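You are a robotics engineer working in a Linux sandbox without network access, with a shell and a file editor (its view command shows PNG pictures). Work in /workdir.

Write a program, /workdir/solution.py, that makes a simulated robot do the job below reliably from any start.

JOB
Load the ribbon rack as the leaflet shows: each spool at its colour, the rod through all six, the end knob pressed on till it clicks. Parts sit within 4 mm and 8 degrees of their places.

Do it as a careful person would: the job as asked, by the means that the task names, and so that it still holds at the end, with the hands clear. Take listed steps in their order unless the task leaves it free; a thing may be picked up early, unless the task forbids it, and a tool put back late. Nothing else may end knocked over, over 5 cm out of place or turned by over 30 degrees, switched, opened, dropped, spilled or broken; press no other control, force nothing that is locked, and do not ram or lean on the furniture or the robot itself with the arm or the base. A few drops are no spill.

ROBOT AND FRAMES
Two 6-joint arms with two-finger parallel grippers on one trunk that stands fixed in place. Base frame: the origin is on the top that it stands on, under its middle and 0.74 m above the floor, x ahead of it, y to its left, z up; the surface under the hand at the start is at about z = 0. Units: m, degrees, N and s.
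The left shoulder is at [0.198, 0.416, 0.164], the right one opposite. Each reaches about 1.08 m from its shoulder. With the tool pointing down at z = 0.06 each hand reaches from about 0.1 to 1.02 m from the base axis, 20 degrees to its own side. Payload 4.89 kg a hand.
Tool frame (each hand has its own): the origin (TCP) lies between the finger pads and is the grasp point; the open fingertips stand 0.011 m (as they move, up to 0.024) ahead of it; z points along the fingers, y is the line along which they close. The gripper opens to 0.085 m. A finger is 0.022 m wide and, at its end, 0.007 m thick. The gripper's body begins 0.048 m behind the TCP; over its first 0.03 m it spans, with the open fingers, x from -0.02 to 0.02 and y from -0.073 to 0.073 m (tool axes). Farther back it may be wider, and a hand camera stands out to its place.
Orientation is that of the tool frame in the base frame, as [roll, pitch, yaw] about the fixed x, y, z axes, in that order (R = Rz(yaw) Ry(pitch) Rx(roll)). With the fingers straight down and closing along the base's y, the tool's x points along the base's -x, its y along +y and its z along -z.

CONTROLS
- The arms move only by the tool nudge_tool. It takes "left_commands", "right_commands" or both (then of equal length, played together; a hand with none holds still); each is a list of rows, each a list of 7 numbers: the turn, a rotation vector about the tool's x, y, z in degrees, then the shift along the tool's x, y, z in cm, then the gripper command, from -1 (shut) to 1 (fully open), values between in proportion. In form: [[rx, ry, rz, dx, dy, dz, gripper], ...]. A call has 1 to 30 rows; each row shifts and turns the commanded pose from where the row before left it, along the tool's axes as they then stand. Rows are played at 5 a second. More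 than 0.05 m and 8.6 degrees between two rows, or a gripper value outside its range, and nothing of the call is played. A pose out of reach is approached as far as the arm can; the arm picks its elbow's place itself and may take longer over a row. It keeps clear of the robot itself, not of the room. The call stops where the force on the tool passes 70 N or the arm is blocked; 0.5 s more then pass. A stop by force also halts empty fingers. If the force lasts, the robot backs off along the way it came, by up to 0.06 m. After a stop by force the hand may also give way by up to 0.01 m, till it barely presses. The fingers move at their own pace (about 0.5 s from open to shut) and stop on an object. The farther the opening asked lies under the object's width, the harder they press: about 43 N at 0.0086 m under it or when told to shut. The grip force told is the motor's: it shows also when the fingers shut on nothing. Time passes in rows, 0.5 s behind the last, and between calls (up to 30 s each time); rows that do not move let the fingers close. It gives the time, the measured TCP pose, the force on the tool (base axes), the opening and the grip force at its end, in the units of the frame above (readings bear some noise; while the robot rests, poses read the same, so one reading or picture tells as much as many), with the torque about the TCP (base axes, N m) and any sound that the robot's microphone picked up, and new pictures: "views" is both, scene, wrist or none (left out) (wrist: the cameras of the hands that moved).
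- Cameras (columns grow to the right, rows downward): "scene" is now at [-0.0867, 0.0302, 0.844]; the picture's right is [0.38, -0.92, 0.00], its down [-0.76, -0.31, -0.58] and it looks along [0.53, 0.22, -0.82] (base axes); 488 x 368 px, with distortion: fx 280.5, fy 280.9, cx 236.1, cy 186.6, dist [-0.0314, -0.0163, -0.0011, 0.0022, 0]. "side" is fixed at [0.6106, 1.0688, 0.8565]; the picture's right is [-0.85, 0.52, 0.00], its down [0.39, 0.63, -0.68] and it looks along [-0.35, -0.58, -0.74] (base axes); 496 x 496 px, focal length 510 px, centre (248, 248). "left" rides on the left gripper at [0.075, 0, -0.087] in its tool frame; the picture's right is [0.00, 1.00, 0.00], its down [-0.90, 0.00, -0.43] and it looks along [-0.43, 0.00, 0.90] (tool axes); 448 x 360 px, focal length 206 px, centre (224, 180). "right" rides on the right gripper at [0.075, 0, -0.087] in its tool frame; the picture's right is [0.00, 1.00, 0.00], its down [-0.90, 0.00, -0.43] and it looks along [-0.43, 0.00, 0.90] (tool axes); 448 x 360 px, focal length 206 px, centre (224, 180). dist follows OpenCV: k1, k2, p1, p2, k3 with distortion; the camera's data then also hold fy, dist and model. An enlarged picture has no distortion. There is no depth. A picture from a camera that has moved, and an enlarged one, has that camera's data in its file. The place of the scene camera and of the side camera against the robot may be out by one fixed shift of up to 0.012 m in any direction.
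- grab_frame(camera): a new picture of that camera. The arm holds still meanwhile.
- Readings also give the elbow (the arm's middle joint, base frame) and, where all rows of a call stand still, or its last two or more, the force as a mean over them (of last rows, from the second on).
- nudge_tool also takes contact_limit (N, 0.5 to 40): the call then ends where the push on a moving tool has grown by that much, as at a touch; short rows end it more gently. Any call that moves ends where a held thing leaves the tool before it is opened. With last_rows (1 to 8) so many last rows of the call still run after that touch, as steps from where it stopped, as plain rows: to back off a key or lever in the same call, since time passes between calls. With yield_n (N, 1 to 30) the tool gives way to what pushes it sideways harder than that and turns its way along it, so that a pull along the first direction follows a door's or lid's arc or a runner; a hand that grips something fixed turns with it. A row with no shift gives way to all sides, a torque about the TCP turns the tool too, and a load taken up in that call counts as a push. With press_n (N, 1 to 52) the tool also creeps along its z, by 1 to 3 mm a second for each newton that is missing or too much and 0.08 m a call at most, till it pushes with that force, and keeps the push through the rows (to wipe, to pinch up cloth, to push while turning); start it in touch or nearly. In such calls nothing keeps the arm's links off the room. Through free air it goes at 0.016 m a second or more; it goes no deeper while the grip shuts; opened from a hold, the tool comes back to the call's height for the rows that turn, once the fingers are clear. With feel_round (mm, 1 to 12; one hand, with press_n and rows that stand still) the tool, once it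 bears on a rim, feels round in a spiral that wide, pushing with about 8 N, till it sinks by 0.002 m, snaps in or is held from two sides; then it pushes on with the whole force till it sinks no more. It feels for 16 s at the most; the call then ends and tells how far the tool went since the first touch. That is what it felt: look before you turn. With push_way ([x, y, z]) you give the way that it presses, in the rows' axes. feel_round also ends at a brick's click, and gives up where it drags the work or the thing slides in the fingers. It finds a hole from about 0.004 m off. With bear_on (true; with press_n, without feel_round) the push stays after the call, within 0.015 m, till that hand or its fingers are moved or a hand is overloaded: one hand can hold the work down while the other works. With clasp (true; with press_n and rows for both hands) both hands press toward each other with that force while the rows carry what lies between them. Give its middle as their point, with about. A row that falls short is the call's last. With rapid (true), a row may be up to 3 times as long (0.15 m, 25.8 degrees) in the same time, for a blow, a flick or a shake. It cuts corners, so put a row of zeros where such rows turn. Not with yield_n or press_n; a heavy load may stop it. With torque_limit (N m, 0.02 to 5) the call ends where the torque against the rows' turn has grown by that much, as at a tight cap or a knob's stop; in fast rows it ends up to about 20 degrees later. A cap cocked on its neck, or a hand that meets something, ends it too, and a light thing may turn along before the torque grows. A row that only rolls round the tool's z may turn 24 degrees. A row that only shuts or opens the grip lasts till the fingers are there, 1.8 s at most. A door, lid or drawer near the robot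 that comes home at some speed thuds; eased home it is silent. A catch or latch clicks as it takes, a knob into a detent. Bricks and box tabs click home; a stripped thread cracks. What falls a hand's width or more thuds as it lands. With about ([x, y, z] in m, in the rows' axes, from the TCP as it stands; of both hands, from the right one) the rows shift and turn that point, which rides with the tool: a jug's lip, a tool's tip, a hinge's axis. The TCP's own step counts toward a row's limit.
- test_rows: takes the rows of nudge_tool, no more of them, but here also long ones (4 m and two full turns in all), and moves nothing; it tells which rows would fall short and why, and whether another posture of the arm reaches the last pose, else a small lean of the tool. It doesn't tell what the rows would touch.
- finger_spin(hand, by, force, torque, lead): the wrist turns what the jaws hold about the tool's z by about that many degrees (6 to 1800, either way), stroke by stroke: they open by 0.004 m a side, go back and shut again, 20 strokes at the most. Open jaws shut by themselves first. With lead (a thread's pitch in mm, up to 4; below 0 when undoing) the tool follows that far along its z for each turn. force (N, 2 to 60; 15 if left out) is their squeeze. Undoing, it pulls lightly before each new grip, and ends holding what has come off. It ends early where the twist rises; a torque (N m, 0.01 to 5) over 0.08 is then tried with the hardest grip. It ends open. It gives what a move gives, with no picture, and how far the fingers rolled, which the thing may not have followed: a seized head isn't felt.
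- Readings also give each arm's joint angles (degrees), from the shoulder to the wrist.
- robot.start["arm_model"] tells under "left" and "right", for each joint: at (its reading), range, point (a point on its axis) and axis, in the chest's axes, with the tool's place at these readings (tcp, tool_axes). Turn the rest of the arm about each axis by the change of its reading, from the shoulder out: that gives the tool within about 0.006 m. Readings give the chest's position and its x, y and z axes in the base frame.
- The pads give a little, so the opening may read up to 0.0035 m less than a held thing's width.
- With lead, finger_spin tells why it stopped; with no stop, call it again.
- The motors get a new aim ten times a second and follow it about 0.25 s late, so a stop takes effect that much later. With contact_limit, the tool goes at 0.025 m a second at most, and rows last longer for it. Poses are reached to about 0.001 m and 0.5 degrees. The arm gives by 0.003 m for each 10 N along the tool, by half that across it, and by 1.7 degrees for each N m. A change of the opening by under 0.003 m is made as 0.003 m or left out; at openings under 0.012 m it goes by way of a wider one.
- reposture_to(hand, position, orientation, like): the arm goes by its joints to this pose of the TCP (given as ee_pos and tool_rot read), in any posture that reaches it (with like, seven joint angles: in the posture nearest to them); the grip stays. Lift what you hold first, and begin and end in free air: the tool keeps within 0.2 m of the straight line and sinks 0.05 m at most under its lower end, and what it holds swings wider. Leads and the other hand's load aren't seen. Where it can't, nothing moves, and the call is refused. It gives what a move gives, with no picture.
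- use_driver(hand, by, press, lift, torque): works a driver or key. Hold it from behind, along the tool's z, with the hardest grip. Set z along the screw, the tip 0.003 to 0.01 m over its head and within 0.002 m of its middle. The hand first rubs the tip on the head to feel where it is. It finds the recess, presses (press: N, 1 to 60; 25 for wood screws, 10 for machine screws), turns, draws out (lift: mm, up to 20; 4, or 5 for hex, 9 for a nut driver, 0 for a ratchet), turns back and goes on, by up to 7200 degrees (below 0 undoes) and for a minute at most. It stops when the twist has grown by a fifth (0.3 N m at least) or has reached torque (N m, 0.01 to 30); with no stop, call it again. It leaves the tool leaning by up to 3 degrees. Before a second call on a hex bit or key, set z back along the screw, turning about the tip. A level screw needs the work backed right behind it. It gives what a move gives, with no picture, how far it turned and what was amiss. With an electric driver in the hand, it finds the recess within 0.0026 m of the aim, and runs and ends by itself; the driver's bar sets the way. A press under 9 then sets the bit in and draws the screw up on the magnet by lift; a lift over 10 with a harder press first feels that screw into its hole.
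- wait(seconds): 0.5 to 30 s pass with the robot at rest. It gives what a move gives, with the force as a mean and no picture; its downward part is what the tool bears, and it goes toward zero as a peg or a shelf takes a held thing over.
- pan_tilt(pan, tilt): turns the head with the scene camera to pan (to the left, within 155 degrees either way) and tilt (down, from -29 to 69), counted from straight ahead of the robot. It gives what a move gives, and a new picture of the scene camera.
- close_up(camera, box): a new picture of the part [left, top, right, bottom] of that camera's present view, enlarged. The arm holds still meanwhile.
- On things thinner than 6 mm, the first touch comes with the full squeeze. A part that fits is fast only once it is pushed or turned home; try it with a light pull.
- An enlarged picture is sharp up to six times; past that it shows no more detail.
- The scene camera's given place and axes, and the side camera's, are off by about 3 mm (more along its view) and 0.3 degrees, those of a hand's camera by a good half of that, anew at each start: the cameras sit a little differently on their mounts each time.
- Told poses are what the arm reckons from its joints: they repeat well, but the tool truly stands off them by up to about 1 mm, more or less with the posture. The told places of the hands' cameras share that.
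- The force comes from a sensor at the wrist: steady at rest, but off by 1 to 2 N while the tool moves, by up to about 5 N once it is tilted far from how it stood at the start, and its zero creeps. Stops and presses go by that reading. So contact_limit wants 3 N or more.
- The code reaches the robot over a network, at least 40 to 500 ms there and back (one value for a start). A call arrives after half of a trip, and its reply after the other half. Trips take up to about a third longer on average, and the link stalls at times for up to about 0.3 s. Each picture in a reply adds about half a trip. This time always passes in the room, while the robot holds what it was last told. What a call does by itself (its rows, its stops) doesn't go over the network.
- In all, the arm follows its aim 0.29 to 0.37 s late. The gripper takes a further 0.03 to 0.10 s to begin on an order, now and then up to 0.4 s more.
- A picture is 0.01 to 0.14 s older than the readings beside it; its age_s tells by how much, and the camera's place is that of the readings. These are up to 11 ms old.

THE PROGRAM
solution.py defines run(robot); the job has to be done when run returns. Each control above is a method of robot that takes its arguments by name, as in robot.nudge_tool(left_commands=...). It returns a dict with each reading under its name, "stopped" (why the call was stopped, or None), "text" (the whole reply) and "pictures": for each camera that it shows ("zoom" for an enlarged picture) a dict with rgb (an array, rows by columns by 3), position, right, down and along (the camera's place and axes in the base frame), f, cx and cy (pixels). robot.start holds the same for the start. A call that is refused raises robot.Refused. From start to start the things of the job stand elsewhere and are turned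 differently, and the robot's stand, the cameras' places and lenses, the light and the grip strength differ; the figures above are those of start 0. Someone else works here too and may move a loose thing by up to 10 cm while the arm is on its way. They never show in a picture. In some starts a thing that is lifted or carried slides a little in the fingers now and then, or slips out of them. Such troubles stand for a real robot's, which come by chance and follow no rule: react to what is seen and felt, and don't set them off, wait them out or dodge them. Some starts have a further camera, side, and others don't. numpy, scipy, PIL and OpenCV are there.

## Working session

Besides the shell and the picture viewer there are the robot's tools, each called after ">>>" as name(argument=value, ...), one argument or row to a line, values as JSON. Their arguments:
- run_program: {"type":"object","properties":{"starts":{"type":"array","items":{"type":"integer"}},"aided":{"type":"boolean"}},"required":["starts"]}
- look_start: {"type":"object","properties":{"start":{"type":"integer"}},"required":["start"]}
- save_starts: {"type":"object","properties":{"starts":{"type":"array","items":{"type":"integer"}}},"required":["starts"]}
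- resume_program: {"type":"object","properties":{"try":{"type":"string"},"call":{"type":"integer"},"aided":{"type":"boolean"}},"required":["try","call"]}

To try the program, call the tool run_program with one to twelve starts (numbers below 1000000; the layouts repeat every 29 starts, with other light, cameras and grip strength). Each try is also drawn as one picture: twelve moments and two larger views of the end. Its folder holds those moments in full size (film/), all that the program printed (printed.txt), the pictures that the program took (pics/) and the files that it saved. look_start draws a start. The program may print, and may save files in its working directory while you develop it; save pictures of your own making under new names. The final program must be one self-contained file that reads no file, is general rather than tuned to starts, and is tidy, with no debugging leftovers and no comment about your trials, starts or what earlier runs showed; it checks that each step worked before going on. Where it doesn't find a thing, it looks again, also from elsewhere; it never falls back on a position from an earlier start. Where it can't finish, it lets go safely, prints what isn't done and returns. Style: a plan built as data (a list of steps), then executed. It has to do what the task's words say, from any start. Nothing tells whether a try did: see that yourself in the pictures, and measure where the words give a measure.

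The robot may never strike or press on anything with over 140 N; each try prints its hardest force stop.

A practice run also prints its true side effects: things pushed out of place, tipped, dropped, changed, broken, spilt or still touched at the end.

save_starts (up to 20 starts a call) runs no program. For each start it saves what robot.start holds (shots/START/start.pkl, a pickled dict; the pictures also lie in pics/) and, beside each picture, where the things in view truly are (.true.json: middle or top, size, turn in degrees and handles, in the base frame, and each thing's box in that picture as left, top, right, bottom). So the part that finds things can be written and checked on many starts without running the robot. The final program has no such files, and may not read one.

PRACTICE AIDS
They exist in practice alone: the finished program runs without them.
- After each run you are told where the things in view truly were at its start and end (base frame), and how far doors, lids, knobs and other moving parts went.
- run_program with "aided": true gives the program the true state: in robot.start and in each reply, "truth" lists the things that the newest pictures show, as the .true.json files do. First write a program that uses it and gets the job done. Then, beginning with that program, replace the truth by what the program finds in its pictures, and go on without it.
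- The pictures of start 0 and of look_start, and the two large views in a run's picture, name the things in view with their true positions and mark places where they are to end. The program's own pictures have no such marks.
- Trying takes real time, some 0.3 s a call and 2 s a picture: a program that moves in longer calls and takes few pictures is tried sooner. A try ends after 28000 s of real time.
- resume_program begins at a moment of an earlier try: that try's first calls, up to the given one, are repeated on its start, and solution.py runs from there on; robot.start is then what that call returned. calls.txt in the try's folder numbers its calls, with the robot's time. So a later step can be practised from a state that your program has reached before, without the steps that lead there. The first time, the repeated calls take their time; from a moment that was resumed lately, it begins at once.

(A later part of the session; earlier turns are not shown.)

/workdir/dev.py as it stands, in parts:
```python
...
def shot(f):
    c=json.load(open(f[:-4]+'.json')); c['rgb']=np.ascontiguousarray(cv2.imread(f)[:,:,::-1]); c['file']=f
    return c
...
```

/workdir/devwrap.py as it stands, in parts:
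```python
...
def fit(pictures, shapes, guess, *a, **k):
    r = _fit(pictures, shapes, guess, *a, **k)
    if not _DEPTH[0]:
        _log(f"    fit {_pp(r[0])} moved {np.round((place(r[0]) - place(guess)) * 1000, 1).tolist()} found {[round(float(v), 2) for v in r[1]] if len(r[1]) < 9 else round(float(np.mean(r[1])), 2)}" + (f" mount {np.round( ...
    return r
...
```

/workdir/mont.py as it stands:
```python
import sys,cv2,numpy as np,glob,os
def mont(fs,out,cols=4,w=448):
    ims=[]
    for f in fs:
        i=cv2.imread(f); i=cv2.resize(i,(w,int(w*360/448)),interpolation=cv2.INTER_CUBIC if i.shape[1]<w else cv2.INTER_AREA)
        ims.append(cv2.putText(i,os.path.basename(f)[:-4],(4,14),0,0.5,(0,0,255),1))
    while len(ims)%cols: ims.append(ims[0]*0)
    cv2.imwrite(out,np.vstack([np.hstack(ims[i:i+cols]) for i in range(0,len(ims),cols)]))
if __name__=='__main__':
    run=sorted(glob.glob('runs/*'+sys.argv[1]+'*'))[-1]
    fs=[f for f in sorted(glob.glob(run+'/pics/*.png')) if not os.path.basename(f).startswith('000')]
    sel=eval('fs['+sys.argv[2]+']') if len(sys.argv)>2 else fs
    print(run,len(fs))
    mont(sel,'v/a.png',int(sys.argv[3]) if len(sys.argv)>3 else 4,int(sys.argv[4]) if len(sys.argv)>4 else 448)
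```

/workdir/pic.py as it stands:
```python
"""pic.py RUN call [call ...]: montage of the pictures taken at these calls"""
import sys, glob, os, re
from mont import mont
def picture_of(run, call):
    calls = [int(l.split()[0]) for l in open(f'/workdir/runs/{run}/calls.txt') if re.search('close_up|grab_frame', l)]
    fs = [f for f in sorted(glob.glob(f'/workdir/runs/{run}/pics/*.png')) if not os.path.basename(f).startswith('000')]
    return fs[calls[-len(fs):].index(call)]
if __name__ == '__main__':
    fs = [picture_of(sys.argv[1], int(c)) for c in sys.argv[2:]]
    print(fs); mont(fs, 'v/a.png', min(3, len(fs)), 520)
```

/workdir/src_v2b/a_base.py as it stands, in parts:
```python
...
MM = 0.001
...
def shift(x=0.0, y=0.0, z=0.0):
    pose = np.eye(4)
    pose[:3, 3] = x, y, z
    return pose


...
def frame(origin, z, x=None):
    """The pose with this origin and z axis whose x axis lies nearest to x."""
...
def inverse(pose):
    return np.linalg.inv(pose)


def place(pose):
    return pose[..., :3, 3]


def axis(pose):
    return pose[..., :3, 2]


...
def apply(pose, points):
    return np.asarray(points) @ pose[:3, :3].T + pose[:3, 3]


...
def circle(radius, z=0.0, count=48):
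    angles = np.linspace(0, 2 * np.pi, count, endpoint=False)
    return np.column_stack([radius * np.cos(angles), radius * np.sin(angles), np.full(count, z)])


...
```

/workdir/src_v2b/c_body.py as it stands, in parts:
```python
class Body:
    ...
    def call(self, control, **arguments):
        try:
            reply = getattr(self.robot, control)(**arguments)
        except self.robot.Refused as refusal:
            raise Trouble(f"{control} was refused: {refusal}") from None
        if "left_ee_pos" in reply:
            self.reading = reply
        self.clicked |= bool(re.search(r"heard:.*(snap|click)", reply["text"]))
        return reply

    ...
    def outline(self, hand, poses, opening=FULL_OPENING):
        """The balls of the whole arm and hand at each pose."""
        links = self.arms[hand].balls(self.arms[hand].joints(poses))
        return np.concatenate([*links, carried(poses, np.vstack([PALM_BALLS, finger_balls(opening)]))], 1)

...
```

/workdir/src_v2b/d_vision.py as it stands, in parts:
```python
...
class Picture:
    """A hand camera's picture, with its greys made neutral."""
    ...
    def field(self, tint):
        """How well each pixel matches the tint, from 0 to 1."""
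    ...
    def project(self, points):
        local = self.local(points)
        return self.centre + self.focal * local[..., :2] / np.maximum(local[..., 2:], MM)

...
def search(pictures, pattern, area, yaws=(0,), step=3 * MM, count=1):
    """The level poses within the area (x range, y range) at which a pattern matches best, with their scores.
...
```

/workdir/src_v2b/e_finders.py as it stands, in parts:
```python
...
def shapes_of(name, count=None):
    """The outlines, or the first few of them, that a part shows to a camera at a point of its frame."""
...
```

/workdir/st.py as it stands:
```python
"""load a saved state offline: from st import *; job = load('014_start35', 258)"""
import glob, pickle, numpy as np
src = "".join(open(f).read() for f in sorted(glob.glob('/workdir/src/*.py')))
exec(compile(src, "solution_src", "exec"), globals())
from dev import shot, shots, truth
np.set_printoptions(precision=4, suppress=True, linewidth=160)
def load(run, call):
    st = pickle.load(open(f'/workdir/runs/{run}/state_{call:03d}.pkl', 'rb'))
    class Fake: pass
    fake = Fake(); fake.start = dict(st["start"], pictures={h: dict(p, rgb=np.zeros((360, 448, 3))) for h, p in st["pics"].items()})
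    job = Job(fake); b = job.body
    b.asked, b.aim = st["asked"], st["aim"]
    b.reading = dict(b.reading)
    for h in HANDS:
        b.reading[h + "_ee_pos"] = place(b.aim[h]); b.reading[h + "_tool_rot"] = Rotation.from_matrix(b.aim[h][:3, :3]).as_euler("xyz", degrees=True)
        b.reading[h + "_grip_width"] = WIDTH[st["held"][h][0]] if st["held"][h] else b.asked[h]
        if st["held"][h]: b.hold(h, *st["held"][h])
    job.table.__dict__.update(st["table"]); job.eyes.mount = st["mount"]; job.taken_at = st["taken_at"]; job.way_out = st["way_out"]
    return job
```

View /workdir/v/a.png

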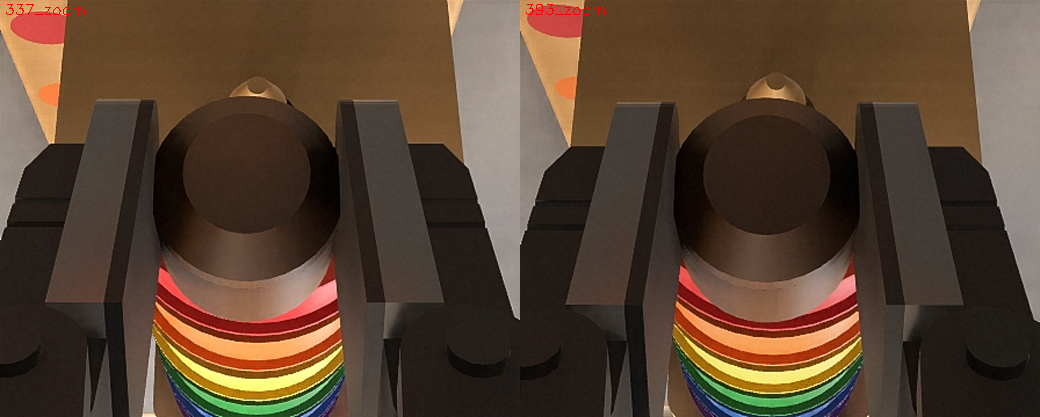

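```bash
cd /workdir && cat dev.py | head -40; cat > t3.py <<'EOF'
from st import *
from mont import mont
from PIL import Image
outs = []
for f, res, mv, ax in (('runs/023_start89/pics/337_zoom.png', [392.6, 579.8, 88.9], [0.6, 11.5, 5.7], [-0.012, -1, 0]), ('runs/023_start89/pics/393_zoom.png', [393.0, 575.4, 86.9], [0.9, 7.8, 3.6], [-0.012, -1, 0])):
    st = pickle.load(open(sorted(glob.glob('runs/023_start89/state_*.pkl'))[-1], 'rb'))
    p = Picture(shot(f), st["mount"]["left"])
    guess = frame((np.array(res) - mv) * MM, ax)
    img = np.array(Image.open(f).convert('RGB')); fld = (p.field("brown") * 255).astype(np.uint8); fld = np.dstack([fld] * 3).copy()
    for pose, col in ((guess, (0, 255, 0)), (frame(np.array(res) * MM, ax), (255, 0, 0))):
        for tint, sign, cloud in shapes_of("knob")(None):
            _, px, _ = p.outline(apply(pose, cloud))
            for u, v in px:
                cv2.circle(img, (int(round(u)), int(round(v))), 1, col, -1); cv2.circle(fld, (int(round(u)), int(round(v))), 1, col, -1)
    outs += [img, fld]
Image.fromarray(np.vstack([np.hstack(outs[:2]), np.hstack(outs[2:])])).save('v/a.png')
EOF
python3 t3.py
```

```text
"""offline helpers (development only)"""
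import json,glob,pickle,os,numpy as np,cv2
def truth(start):
    out={}
    for f in sorted(glob.glob(f'shots/{start%29}/pics/*.true.json')):
        d=json.load(open(f))
        for t in (d if isinstance(d,list) else d.get('things',d)): out[t['name']]=t
    return out
def shot(f):
    c=json.load(open(f[:-4]+'.json')); c['rgb']=np.ascontiguousarray(cv2.imread(f)[:,:,::-1]); c['file']=f
    return c
def shots(run,pat='*'):
    r=sorted(glob.glob('runs/*'+run))[-1]
    return [shot(f) for f in sorted(glob.glob(r+'/pics/'+pat+'.png')) if not os.path.basename(f).startswith('000')]
```

View /workdir/v/a.png

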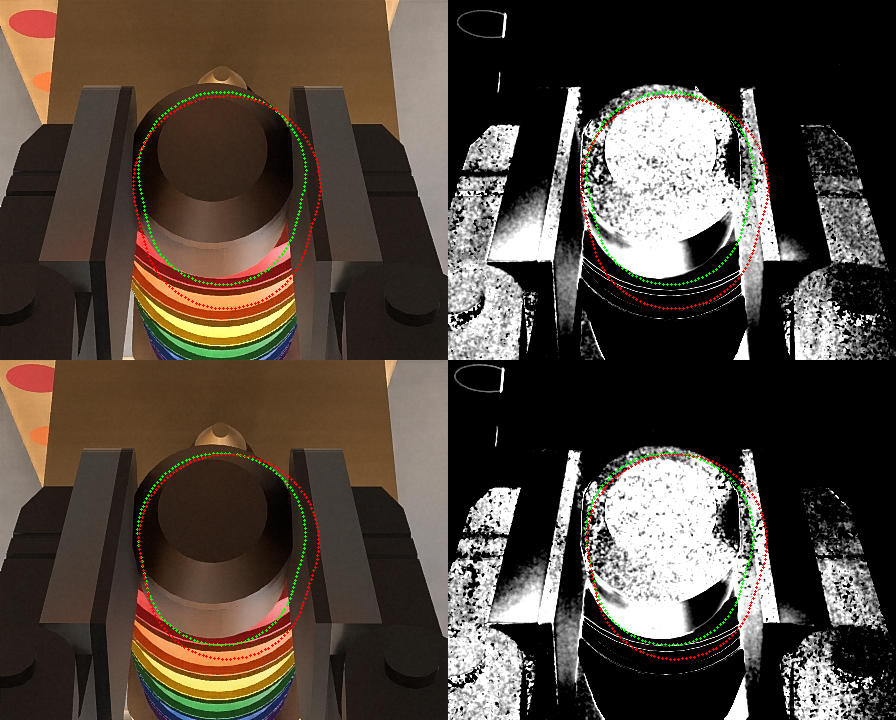

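```bash
cd /workdir && cat > t4.py <<'EOF'
import re, glob, numpy as np
from pic import picture_of
import pickle
data = []
for run in sorted(glob.glob('runs/01[346]_*') + glob.glob('runs/023*')):
    L = open(run + '/log.txt').read().split('\n'); step = ''
    for i, l in enumerate(L):
        if l.startswith('=='): step = l
        m = re.match(r"\s+#(\d+) t=None close_up {'camera': 'left', 'box': \[(\d+), (\d+), (\d+), (\d+)\]", l)
        if m and 'knob' in step and 'press' in step and L[i + 1].strip().startswith('fit') and re.search(r'found \[[\d.]+\]$', L[i + 1].strip()) and 'w 2' in L[i - 1]:
            f = re.search(r'fit (\[.*?\]) z(\[.*?\]) yaw \S+ moved (\[.*?\]) found (\[.*\])', L[i + 1])
            print(run[5:], m[1], f[2], f[3], f[4])
            data.append((run[5:], int(m[1]), picture_of(run[5:], int(m[1])), eval(f[1]), eval(f[2]), eval(f[3])))
pickle.dump(data, open('v/held_knob.pkl', 'wb'))
EOF
python3 t4.py
```

```text
013_start24 295 [-0.032, -0.998, 0.055] [-0.2, -0.8, 0.6] [0.83]
013_start5 314 [-0.217, -0.973, 0.072] [-0.3, 0.1, -1.6] [0.86]
014_start31 355 [-0.019, -0.986, -0.165] [-0.9, -0.8, -1.0] [0.69]
014_start33 312 [-0.22, -0.973, 0.063] [0.2, 0.0, -1.1] [0.95]
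014_start35 343 [-0.007, -0.997, 0.075] [1.0, 0.8, -1.2] [0.79]
014_start37 307 [0.003, -0.998, 0.058] [-0.7, -0.7, 0.1] [0.83]
014_start38 314 [-0.193, -0.981, -0.014] [-0.1, 0.2, -0.4] [0.87]
014_start39 298 [-0.004, -1.0, 0.019] [0.0, -0.2, 1.3] [0.83]
014_start41 288 [-0.002, -0.999, 0.033] [-0.2, -2.1, -0.2] [0.65]
014_start42 328 [-0.012, -0.997, 0.071] [1.1, -0.2, -0.3] [0.8]
014_start43 325 [-0.215, -0.974, 0.078] [-0.6, 2.5, -0.2] [0.89]
014_start44 310 [-0.197, -0.98, 0.031] [-0.2, 0.2, -2.3] [0.64]
016_start58 326 [-0.291, -0.955, 0.066] [-1.0, -0.5, -1.8] [0.59]
016_start58 376 [-0.276, -0.922, -0.273] [-1.6, -1.5, -3.4] [0.74]
016_start59 349 [0.223, -0.973, 0.057] [-0.2, 0.3, -0.5] [0.65]
016_start65 375 [0.004, -1.0, 0.01] [-0.3, 1.3, -0.4] [0.85]
016_start74 322 [-0.24, -0.968, 0.068] [-1.4, 0.0, -1.9] [0.97]
016_start75 306 [-0.007, -0.995, -0.095] [-1.3, -1.0, -0.4] [0.64]
016_start77 296 [-0.252, -0.967, 0.037] [-1.5, 0.3, -1.4] [0.9]
016_start78 318 [-0.215, -0.97, 0.113] [0.3, -2.7, 0.3] [0.89]
016_start79 335 [-0.199, -0.979, 0.04] [0.8, -1.5, 0.7] [0.95]
016_start81 293 [-0.029, -0.999, 0.031] [2.0, 0.6, -2.0] [0.79]
016_start83 324 [0.202, -0.979, 0.021] [1.6, 0.5, -0.2] [0.78]
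016_start84 317 [-0.235, -0.971, 0.05] [0.0, -2.2, -0.1] [0.64]
016_start85 321 [0.228, -0.973, 0.031] [-1.4, 0.6, 0.1] [0.88]
016_start85 352 [0.228, -0.97, 0.087] [-1.3, 5.9, 0.2] [0.93]
016_start85 382 [0.227, -0.974, 0.011] [-0.1, 1.1, 1.2] [0.91]
016_start85 452 [0.223, -0.975, -0.013] [-1.5, -0.3, 0.2] [0.83]
023_start100 360 [-0.205, -0.976, 0.08] [-0.5, -2.9, -0.4] [0.61]
023_start101 297 [-0.193, -0.978, 0.081] [0.5, -2.8, 1.4] [0.52]
023_start102 337 [-0.211, -0.976, 0.046] [1.0, -0.3, -0.6] [0.92]
023_start87 293 [-0.289, -0.956, 0.049] [-1.0, -0.4, -0.7] [0.95]
023_start89 293 [-0.012, -0.999, -0.052] [0.6, 11.5, 5.7] [0.69]
023_start89 345 [-0.013, -0.994, -0.11] [0.9, 7.8, 3.6] [0.67]
023_start89 395 [-0.012, -1.0, 0.024] [-0.8, 0.4, -1.1] [0.79]
023_start91 319 [-0.209, -0.978, 0.016] [1.1, -2.9, 0.4] [0.64]
023_start93 301 [-0.006, -0.999, 0.038] [0.6, -0.1, -1.2] [0.79]
023_start95 301 [-0.211, -0.977, 0.016] [0.5, 2.3, -1.1] [0.94]
023_start96 328 [-0.198, -0.976, 0.088] [0.6, -2.1, 0.4] [0.89]
023_start97 299 [-0.007, -0.999, 0.047] [-1.0, -0.4, 0.6] [0.91]
023_start99 458 [-0.003, -0.998, 0.066] [-0.2, 0.6, -0.6] [0.81]
```

```bash
cd /workdir && cat > t5.py <<'EOF'
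from st import *
from PIL import Image
import sys
data = pickle.load(open('v/held_knob.pkl', 'rb'))
tiles = []
for run, call, f, res, ax, mv in data:
    if run.startswith('013'): continue
    st = pickle.load(open(sorted(glob.glob(f'runs/{run}/state_*.pkl'))[-1], 'rb'))
    p = Picture(shot(f), st["mount"]["left"])
    lens = Picture(dict(st["pics"]["left"], rgb=np.zeros((360, 448, 3))), np.eye(4))
    t0 = shift(*st["start"]["left_ee_pos"]); t0[:3, :3] = Rotation.from_euler("xyz", st["start"]["left_tool_rot"], degrees=True).as_matrix()
    tool = Picture(shot(f), np.eye(4)).pose @ inverse(inverse(t0) @ lens.pose)
    a = np.array(ax); a[2] = 0
    guess = frame((np.array(res) - mv) * MM, a)
    held = inverse(tool) @ guess; y0 = held[1, 3]; held[1, 3] = 0; guess = tool @ held
    img = np.array(Image.open(f).convert('RGB'))
    out = []
    (a_, _), (b_, _) = p.project(apply(tool, place(held) + np.array([(0, -0.008, 0), (0, 0.008, 0)])))
    q = copy.copy(p); q.rgb = p.rgb[:, int(a_):int(b_)].copy(); q.centre = p.centre - (int(a_), 0); q._fields = {}
    axes = frame((0, 0, 0), place(guess) - place(p.pose), tool[:3, 0])[:3, :3]
    for fr in ((3 * MM, 0.5 * MM, 0, 0, 0, 0), (3 * MM, 0.5 * MM, 0, 0, 2, 0)):
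        pose, found, _ = fit([q], shapes_of("knob"), guess, fr, 0.022 / 5, axes)
        out.append(f"{np.round((place(pose) - place(guess)) @ axes / MM, 1)} tilt {math.degrees(axis(pose)[2]):5.1f} {found[0]:.2f}")
        if len(out) == 1: keep = pose
    print(run, call, f"y0 {y0 / MM:.1f}", *out)
    for pose, col in ((guess, (0, 255, 0)), (keep, (255, 255, 255))):
        _, px, _ = p.outline(apply(pose, shapes_of("knob")(None)[0][2]))
        for u, v in px[::2]: cv2.circle(img, (int(round(u)), int(round(v))), 1, col, -1)
    img = img[40:330, 110:340].copy(); cv2.putText(img, run[9:], (2, 14), 0, 0.5, (255, 255, 0)); tiles.append(img)
while len(tiles) % 8: tiles.append(tiles[0] * 0)
Image.fromarray(np.vstack([np.hstack(tiles[i:i + 8]) for i in range(0, len(tiles), 8)])).save('v/a.png')
EOF
python3 t5.py
```

```text
014_start31 355 y0 1.1 [ 1.6 -1.7 -0. ] tilt  -0.0 0.09 [-0.   0.3 -0. ] tilt   0.0 0.19
014_start33 312 y0 0.1 [ 1.   0.3 -0. ] tilt   0.0 0.42 [1.  0.3 0. ] tilt   2.7 0.41
014_start35 343 y0 0.1 [1.2 0.4 0. ] tilt  -0.0 0.37 [ 1.3  1.1 -0. ] tilt   4.6 0.40
014_start37 307 y0 0.6 [-0.4 -0.3  0. ] tilt   0.0 0.38 [-0.4 -0.2  0. ] tilt   2.5 0.37
014_start38 314 y0 1.6 [ 0.5  1.6 -0. ] tilt  -0.0 0.44 [ 0.5  1.5 -0. ] tilt  -0.7 0.44
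014_start39 298 y0 -1.6 [-1.3 -1.6  0. ] tilt  -0.0 0.36 [-1.3 -1.6 -0. ] tilt   1.3 0.37
014_start41 288 y0 -1.0 [-0.6 -1.1 -0. ] tilt  -0.0 0.21 [-0.6 -1.1 -0. ] tilt  -0.1 0.21
014_start42 328 y0 -1.3 [ 0.1 -0.5 -0. ] tilt   0.0 0.37 [ 0.2 -0.2  0. ] tilt   3.4 0.37
014_start43 325 y0 2.0 [0.2 0.9 0. ] tilt  -0.0 0.25 [ 1.   0.9 -0. ] tilt   6.8 0.36
014_start44 310 y0 0.9 [ 2.3  0.7 -0. ] tilt   0.0 0.21 [ 2.3  0.7 -0. ] tilt  -0.0 0.21
016_start58 326 y0 1.5 [ 1.5  0.5 -0. ] tilt  -0.0 0.17 [ 1.5  0.5 -0. ] tilt  -0.0 0.17
016_start58 376 y0 1.9 [1.2 0.6 0. ] tilt   0.0 0.17 [1.2 0.6 0. ] tilt   0.1 0.17
016_start59 349 y0 1.3 [ 2.4 -1.1 -0. ] tilt   0.0 0.13 [ 2.1 -0.6  0. ] tilt  -6.6 0.23
016_start65 375 y0 0.9 [ 0.9  0.5 -0. ] tilt  -0.0 0.39 [ 0.9  0.6 -0. ] tilt   2.3 0.39
016_start74 322 y0 2.0 [1.5 0.5 0. ] tilt   0.0 0.42 [ 1.6  0.7 -0. ] tilt   2.4 0.42
016_start75 306 y0 0.7 [-0.4 -0.5  0. ] tilt   0.0 0.19 [-0.4 -0.5  0. ] tilt   0.0 0.19
016_start77 296 y0 1.9 [ 1.3  0.5 -0. ] tilt  -0.0 0.40 [ 1.3  0.5 -0. ] tilt   1.3 0.39
016_start78 318 y0 -1.5 [-1.2 -0.5 -0. ] tilt  -0.0 0.37 [-1.2 -0.6 -0. ] tilt   3.5 0.38
016_start79 335 y0 -1.8 [-1.2 -0.5  0. ] tilt  -0.0 0.41 [-1.2 -0.6  0. ] tilt   1.2 0.41
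016_start81 293 y0 -1.7 [2.1 0.2 0. ] tilt  -0.0 0.35 [ 2.1  0.3 -0. ] tilt   1.2 0.35
016_start83 324 y0 -1.9 [ 0.3 -0.3 -0. ] tilt  -0.0 0.35 [ 0.3 -0.1  0. ] tilt   1.3 0.33
016_start84 317 y0 -1.3 [-0.7 -0.5 -0. ] tilt   0.0 0.20 [-0.7 -0.5 -0. ] tilt  -0.0 0.20
016_start85 321 y0 1.4 [ 0.4 -0.   0. ] tilt  -0.0 0.38 [ 0.3  0.2 -0. ] tilt   3.0 0.39
016_start85 352 y0 0.1 [2.7 0.1 0. ] tilt   0.0 0.21 [ 2.5 -0.1 -0. ] tilt   6.8 0.21
016_start85 382 y0 0.1 [-0.6  0.1  0. ] tilt   0.0 0.40 [-0.5  0.2 -0. ] tilt   3.7 0.40
016_start85 452 y0 1.8 [-0.2  0.2 -0. ] tilt  -0.0 0.37 [-0.2  0.2  0. ] tilt  -0.4 0.37
023_start100 360 y0 -1.5 [-3.  -1.2 -0. ] tilt  -0.0 0.18 [-0.6 -0.7  0. ] tilt   0.2 0.14
023_start101 297 y0 -0.2 [-2.6  0.2 -0. ] tilt  -0.0 0.16 [-2.8 -0.2  0. ] tilt  -0.1 0.15
023_start102 337 y0 -0.6 [0.6 0.5 0. ] tilt   0.0 0.42 [ 0.6  0.5 -0. ] tilt   2.2 0.42
023_start87 293 y0 1.2 [0.3 0.4 0. ] tilt   0.0 0.43 [0.4 0.4 0. ] tilt   1.7 0.42
023_start89 293 y0 0.4 [ 0.9 -0.7  0. ] tilt   0.0 0.37 [ 1.1 -0.8  0. ] tilt   2.4 0.36
023_start89 345 y0 0.3 [ 1.  -0.7  0. ] tilt   0.0 0.36 [ 1.1 -0.8  0. ] tilt   1.5 0.36
023_start89 395 y0 -0.0 [ 1.1 -0.7  0. ] tilt  -0.0 0.37 [ 1.2 -0.8 -0. ] tilt   1.4 0.36
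023_start91 319 y0 -2.2 [-1.3 -0.4 -0. ] tilt   0.0 0.19 [-1.3 -0.4 -0. ] tilt  -0.0 0.19
023_start93 301 y0 -0.6 [ 1.  0. -0.] tilt   0.0 0.37 [ 1.1  0.1 -0. ] tilt   1.8 0.37
023_start95 301 y0 1.4 [ 1.8  1.  -0. ] tilt   0.0 0.43 [1.9 1.3 0. ] tilt   2.9 0.42
023_start96 328 y0 -2.0 [-1.3 -0.7 -0. ] tilt  -0.0 0.39 [-1.2 -0.8  0. ] tilt   2.7 0.38
023_start97 299 y0 0.1 [-0.7 -0.8  0. ] tilt  -0.0 0.41 [-0.6 -0.9 -0. ] tilt   2.3 0.40
023_start99 458 y0 1.1 [0.8 0.4 0. ] tilt   0.0 0.38 [ 0.8  0.9 -0. ] tilt   4.0 0.38
```

View /workdir/v/a.png

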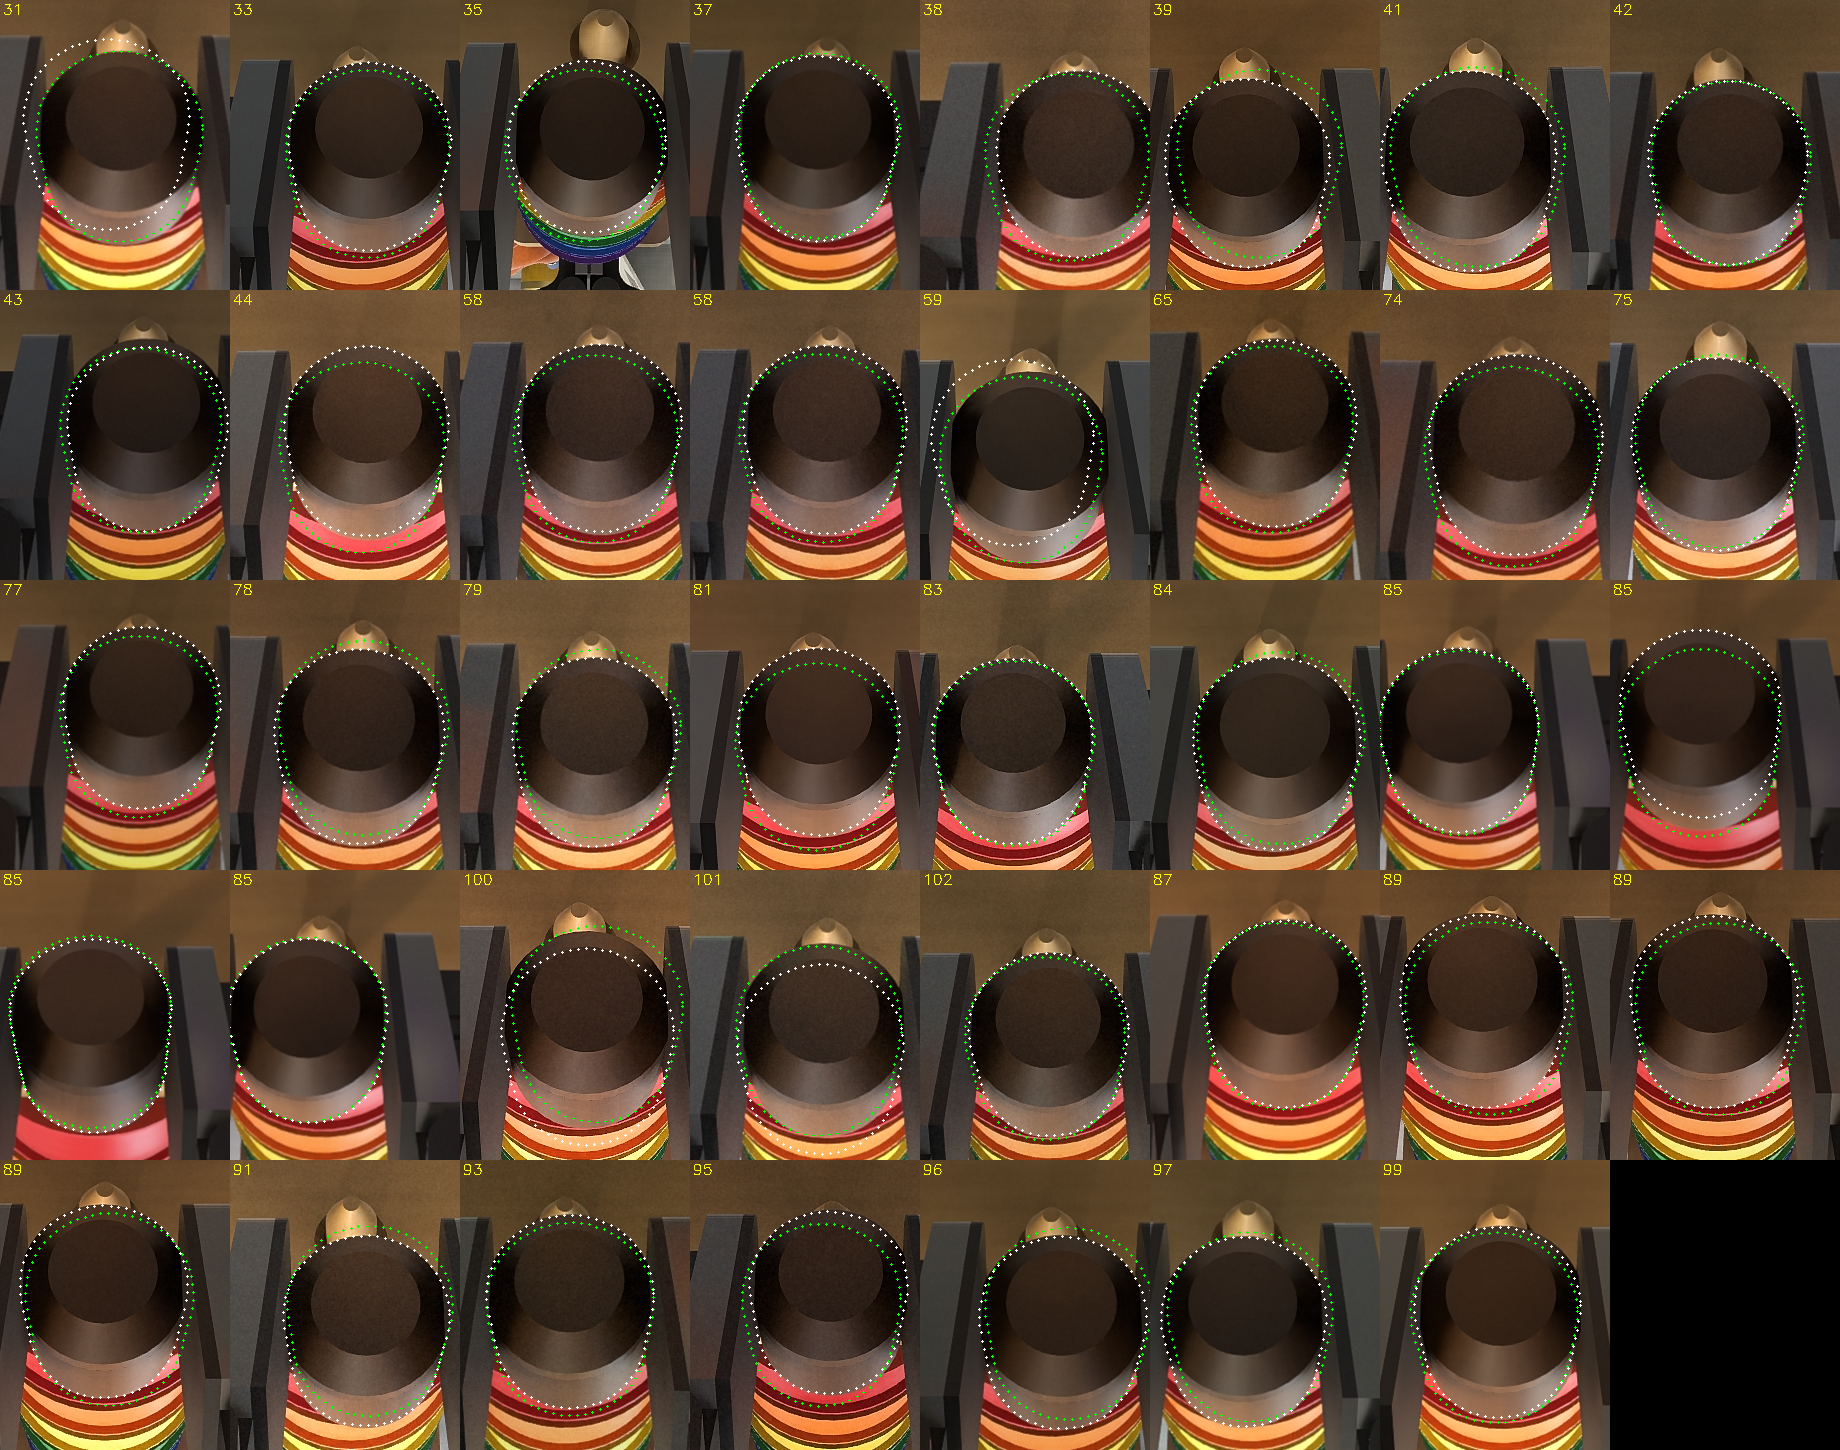

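```bash
cd /workdir && python3 - <<'EOF'
s = open('t5.py').read()
s = s.replace('pose, found, _ = fit([q], shapes_of("knob"), guess, fr, 0.022 / 5, axes)', 'cl = shapes_of("knob")(None)[0][2]\n        pose, found, _ = fit([q], lambda _: [("brown", 1, cl), ("wood", -1, cl), ("red", -1, cl)], guess, fr, 0.022 / 5, axes)')
s = s.replace("{found[0]:.2f}", "{np.round(found, 2)}").replace("(3 * MM, 0.5 * MM, 0, 0, 0, 0), (3 * MM, 0.5 * MM, 0, 0, 2, 0)", "(3 * MM, 0.5 * MM, 0, 0, 0, 0),")
open('t5.py', 'w').write(s)
EOF
python3 t5.py
```

```text
014_start31 355 y0 1.1 [-0.6  0.6  0. ] tilt  -0.0 [0.19 0.36 0.06]
014_start33 312 y0 0.1 [ 1.   0.3 -0. ] tilt   0.0 [0.42 0.21 0.22]
014_start35 343 y0 0.1 [1.4 0.7 0. ] tilt  -0.0 [0.34 0.34 0.  ]
014_start37 307 y0 0.6 [-0.4 -0.3 -0. ] tilt   0.0 [0.37 0.2  0.22]
014_start38 314 y0 1.6 [0.5 1.6 0. ] tilt  -0.0 [0.45 0.22 0.23]
014_start39 298 y0 -1.6 [-1.3 -1.6  0. ] tilt  -0.0 [0.37 0.28 0.1 ]
014_start41 288 y0 -1.0 [-0.7 -1.   0. ] tilt  -0.0 [0.21 0.35 0.06]
014_start42 328 y0 -1.3 [ 0.1 -0.4 -0. ] tilt   0.0 [0.36 0.2  0.14]
014_start43 325 y0 2.0 [0.2 0.9 0. ] tilt  -0.0 [0.25 0.03 0.21]
014_start44 310 y0 0.9 [2.1 0.6 0. ] tilt   0.0 [0.21 0.21 0.21]
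016_start58 326 y0 1.5 [1.3 0.6 0. ] tilt  -0.0 [0.17 0.23 0.22]
016_start58 376 y0 1.9 [ 1.   0.6 -0. ] tilt   0.0 [0.16 0.21 0.22]
016_start59 349 y0 1.3 [ 0.7  0.9 -0. ] tilt   0.0 [0.24 0.2  0.11]
016_start65 375 y0 0.9 [0.8 0.6 0. ] tilt  -0.0 [0.39 0.21 0.21]
016_start74 322 y0 2.0 [ 1.5  0.6 -0. ] tilt   0.0 [0.42 0.21 0.22]
016_start75 306 y0 0.7 [-0.6 -0.4 -0. ] tilt   0.0 [0.19 0.35 0.05]
016_start77 296 y0 1.9 [1.2 0.4 0. ] tilt  -0.0 [0.4  0.21 0.21]
016_start78 318 y0 -1.5 [-1.2 -0.5 -0. ] tilt  -0.0 [0.37 0.29 0.08]
016_start79 335 y0 -1.8 [-1.2 -0.6  0. ] tilt  -0.0 [0.41 0.24 0.17]
016_start81 293 y0 -1.7 [ 2.1  0.3 -0. ] tilt  -0.0 [0.36 0.21 0.22]
016_start83 324 y0 -1.9 [ 0.2 -0.2 -0. ] tilt  -0.0 [0.34 0.2  0.21]
016_start84 317 y0 -1.3 [-0.9 -0.5 -0. ] tilt   0.0 [0.21 0.23 0.13]
016_start85 321 y0 1.4 [0.3 0.  0. ] tilt  -0.0 [0.38 0.21 0.21]
016_start85 352 y0 0.1 [2.7 0.1 0. ] tilt   0.0 [0.2 0.2 0. ]
016_start85 382 y0 0.1 [-0.6  0.1 -0. ] tilt   0.0 [0.4  0.2  0.21]
016_start85 452 y0 1.8 [-0.2  0.2 -0. ] tilt  -0.0 [0.37 0.21 0.21]
023_start100 360 y0 -1.5 [-2.1 -2.6 -0. ] tilt  -0.0 [0.16 0.3  0.11]
023_start101 297 y0 -0.2 [-1.4  1.5  0. ] tilt  -0.0 [0.11 0.28 0.1 ]
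023_start102 337 y0 -0.6 [0.5 0.5 0. ] tilt   0.0 [0.42 0.22 0.21]
023_start87 293 y0 1.2 [ 0.3  0.4 -0. ] tilt   0.0 [0.43 0.21 0.22]
023_start89 293 y0 0.4 [ 1.  -0.8 -0. ] tilt   0.0 [0.36 0.19 0.22]
023_start89 345 y0 0.3 [ 1.  -0.7 -0. ] tilt   0.0 [0.36 0.19 0.21]
023_start89 395 y0 -0.0 [ 1.1 -0.7  0. ] tilt  -0.0 [0.37 0.2  0.21]
023_start91 319 y0 -2.2 [-1.5 -0.4  0. ] tilt   0.0 [0.19 0.38 0.02]
023_start93 301 y0 -0.6 [ 1.   0.1 -0. ] tilt   0.0 [0.37 0.2  0.21]
023_start95 301 y0 1.4 [ 1.8  1.  -0. ] tilt   0.0 [0.43 0.21 0.22]
023_start96 328 y0 -2.0 [-1.2 -0.8  0. ] tilt  -0.0 [0.39 0.2  0.17]
023_start97 299 y0 0.1 [-0.7 -0.8  0. ] tilt  -0.0 [0.41 0.37 0.04]
023_start99 458 y0 1.1 [ 0.7  0.5 -0. ] tilt   0.0 [0.38 0.21 0.21]
```

View /workdir/v/a.png

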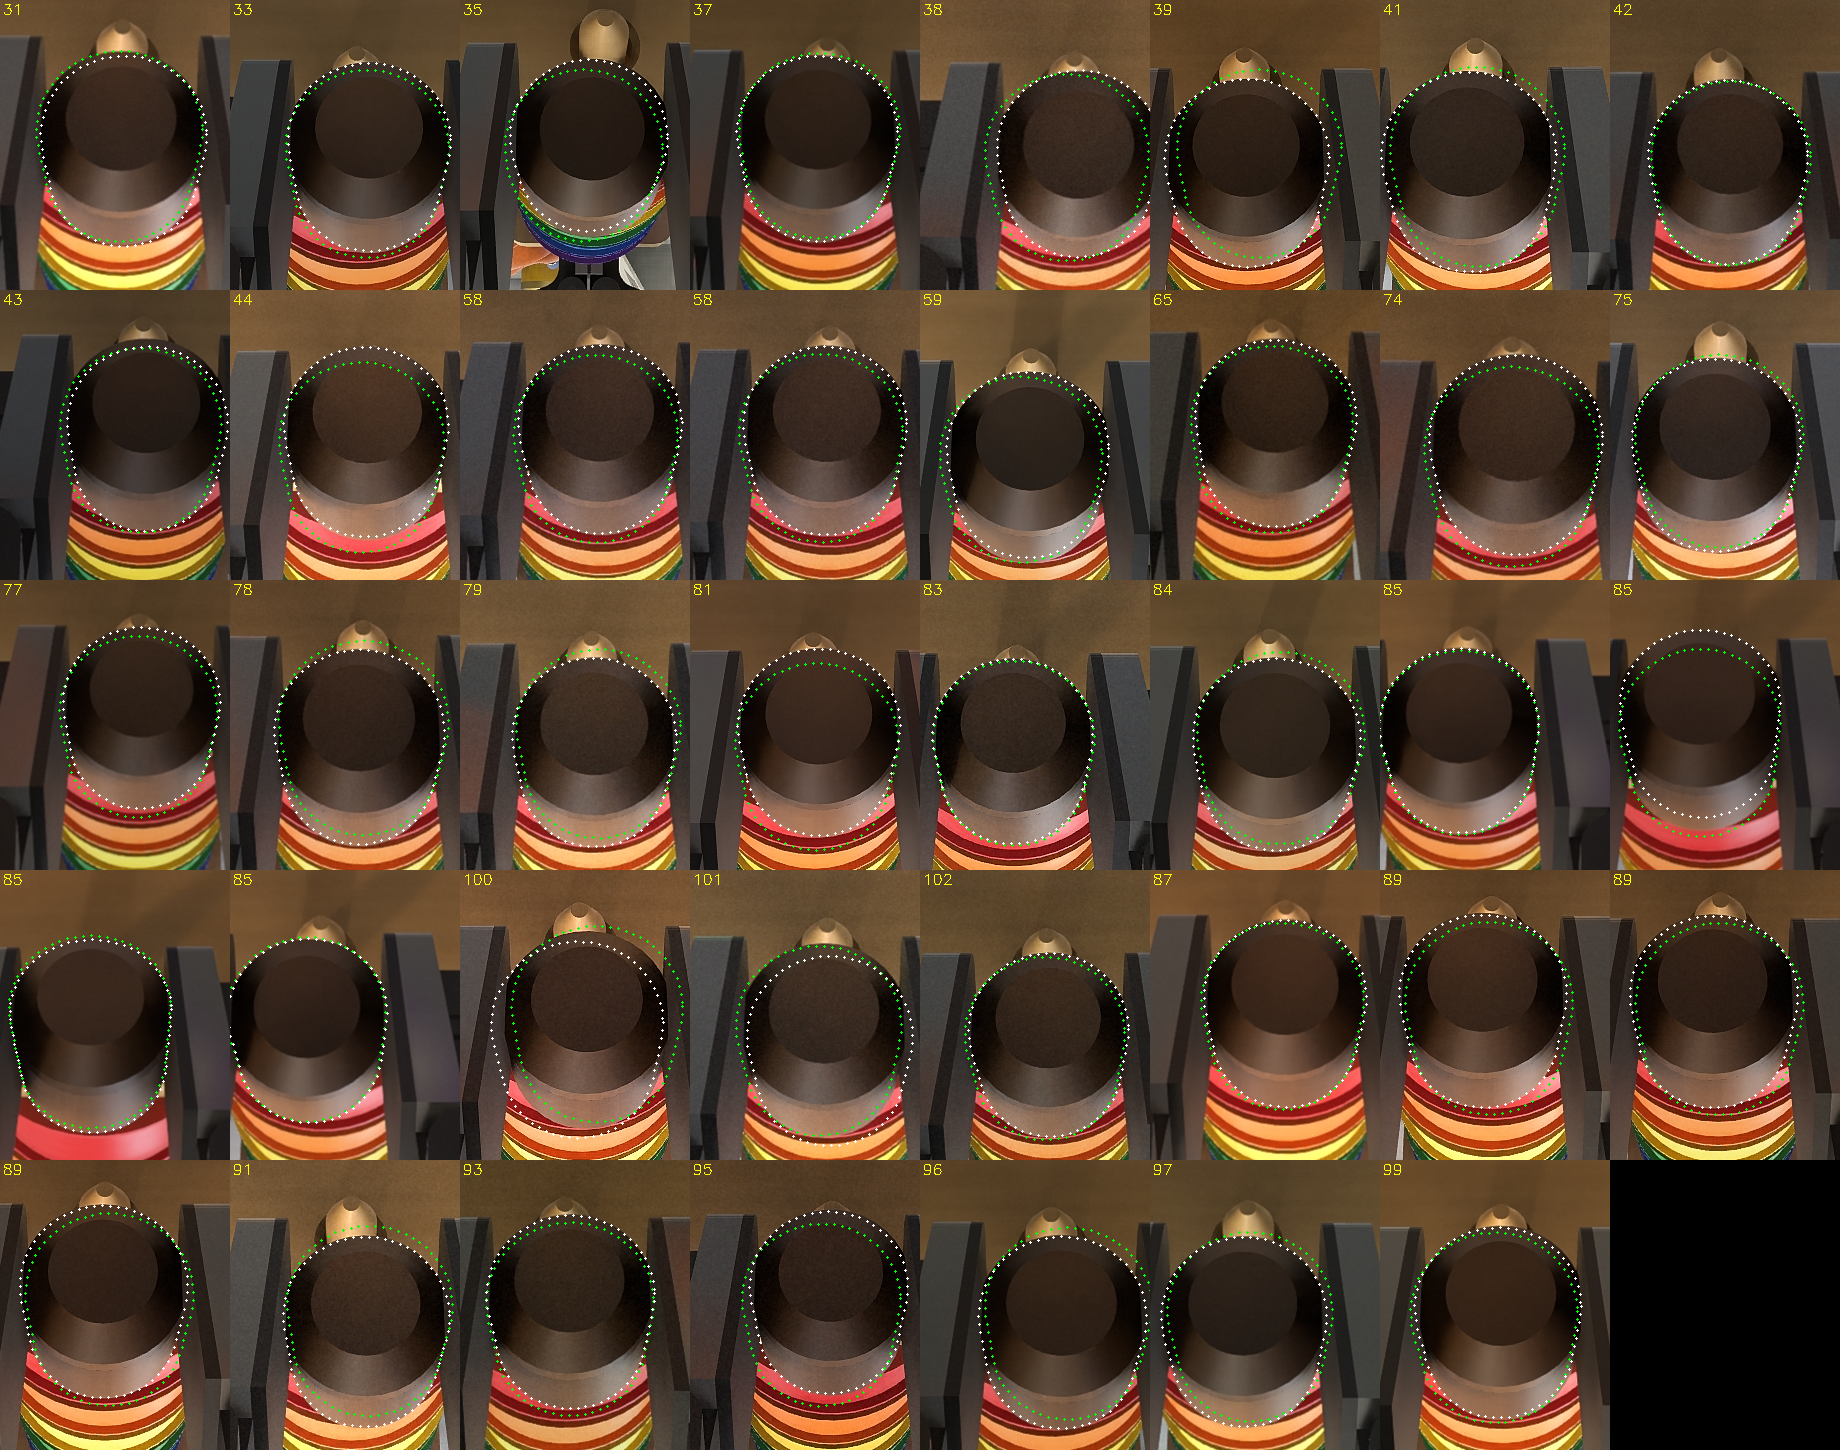

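```bash
cd /workdir && cat > t6.py <<'EOF'
from st import *
import re
from pic import picture_of
for run in ('023_start100', '023_start101'):
    rows = {"left": [], "right": []}
    for l in open(f'runs/{run}/log.txt'):
        m = re.match(r"\s+#(\d+) t=\S+ (close_up|grab_frame) {'camera': '(\w+)'", l)
        if m:
            rgb = cv2.GaussianBlur(np.asarray(shot(picture_of(run, int(m[1])))["rgb"], np.float32), (0, 0), 0.7)
            px = rgb[::4, ::4].reshape(-1, 3)
            g = px[(np.ptp(px, axis=1) < 0.2 * px.max(1)) & (px.min(1) > 60) & (px.max(1) < 240)]
            rows[m[3]].append(f"{m[1]}:{len(g) / len(px):.2f}:" + "/".join(str(int(v)) for v in np.median(g, 0)))
    for h, r in rows.items(): print(run, h, " ".join(r))
EOF
python3 t6.py
```

```text
023_start100 left 5:0.35:163/152/149 7:0.78:151/141/139 9:0.61:142/131/128 11:0.44:138/128/126 13:0.59:144/133/130 15:0.43:138/128/126 17:0.57:140/130/128 19:0.49:155/143/140 34:0.57:143/132/130 36:0.75:151/141/140 38:0.60:155/144/140 41:0.56:153/143/141 54:0.55:115/107/107 56:0.66:139/127/125 69:0.58:106/100/100 75:0.52:152/141/138 86:0.75:118/107/103 99:0.73:137/125/122 105:0.55:130/121/119 117:0.76:169/156/153 129:0.73:129/121/120 136:0.52:150/139/137 148:0.39:105/97/94 150:0.45:115/107/103 163:0.73:131/122/120 170:0.56:145/135/133 179:0.60:114/105/103 193:0.63:129/118/114 199:0.51:149/139/138 211:0.77:112/102/101 224:0.58:156/146/145 226:0.67:151/140/136 228:0.59:143/133/131 230:0.51:163/153/152 232:0.68:148/137/134 235:0.75:123/113/111 247:0.74:130/118/114 261:0.83:155/144/143 263:0.63:156/144/141 265:0.59:147/136/134 267:0.56:157/147/146 269:0.58:164/152/148 272:0.76:131/119/117 285:0.74:127/115/112 293:0.49:150/140/138 302:0.59:140/130/128 314:0.73:140/131/131 316:0.65:147/137/136 344:0.83:124/114/111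 358:0.43:111/103/101 360:0.17:96/87/82 373:0.12:104/95/91 392:0.71:130/119/116
023_start100 right 3:0.46:174/164/159 22:0.46:132/128/128 24:0.59:147/141/139 27:0.44:125/120/120 29:0.53:133/129/130 31:0.54:148/142/141 304:0.84:131/127/128 326:0.75:150/146/146 341:0.64:146/141/143 352:0.65:127/123/123
023_start101 left 5:0.66:166/161/157 7:0.81:146/147/150 9:0.79:133/133/134 11:0.47:120/120/122 13:0.47:125/124/126 15:0.52:117/117/119 17:0.40:119/118/120 19:0.51:136/136/138 35:0.61:138/139/141 37:0.68:152/154/157 39:0.77:152/152/153 42:0.52:130/130/133 55:0.54:136/138/141 57:0.69:133/134/137 71:0.61:113/114/117 77:0.56:139/141/144 89:0.76:122/121/123 101:0.73:112/112/114 108:0.55:141/142/146 120:0.77:138/139/141 132:0.74:115/116/119 138:0.54:142/143/147 150:0.72:171/165/152 162:0.73:124/127/129 168:0.56:129/131/132 177:0.69:162/155/147 189:0.65:89/88/88 196:0.54:138/140/142 208:0.76:121/121/124 221:0.73:134/135/140 227:0.54:134/135/138 238:0.59:135/136/139 250:0.73:133/135/139 252:0.65:145/147/150 282:0.84:114/115/117 295:0.37:91/92/94 297:0.22:90/84/81 311:0.18:88/87/85 330:0.71:131/132/134
023_start101 right 3:0.63:146/147/144 22:0.39:118/121/124 25:0.44:117/119/122 28:0.45:133/135/138 30:0.38:125/128/131 32:0.37:130/132/135 240:0.84:116/120/124 265:0.76:134/138/141 279:0.75:125/129/132 289:0.73:133/137/141
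```

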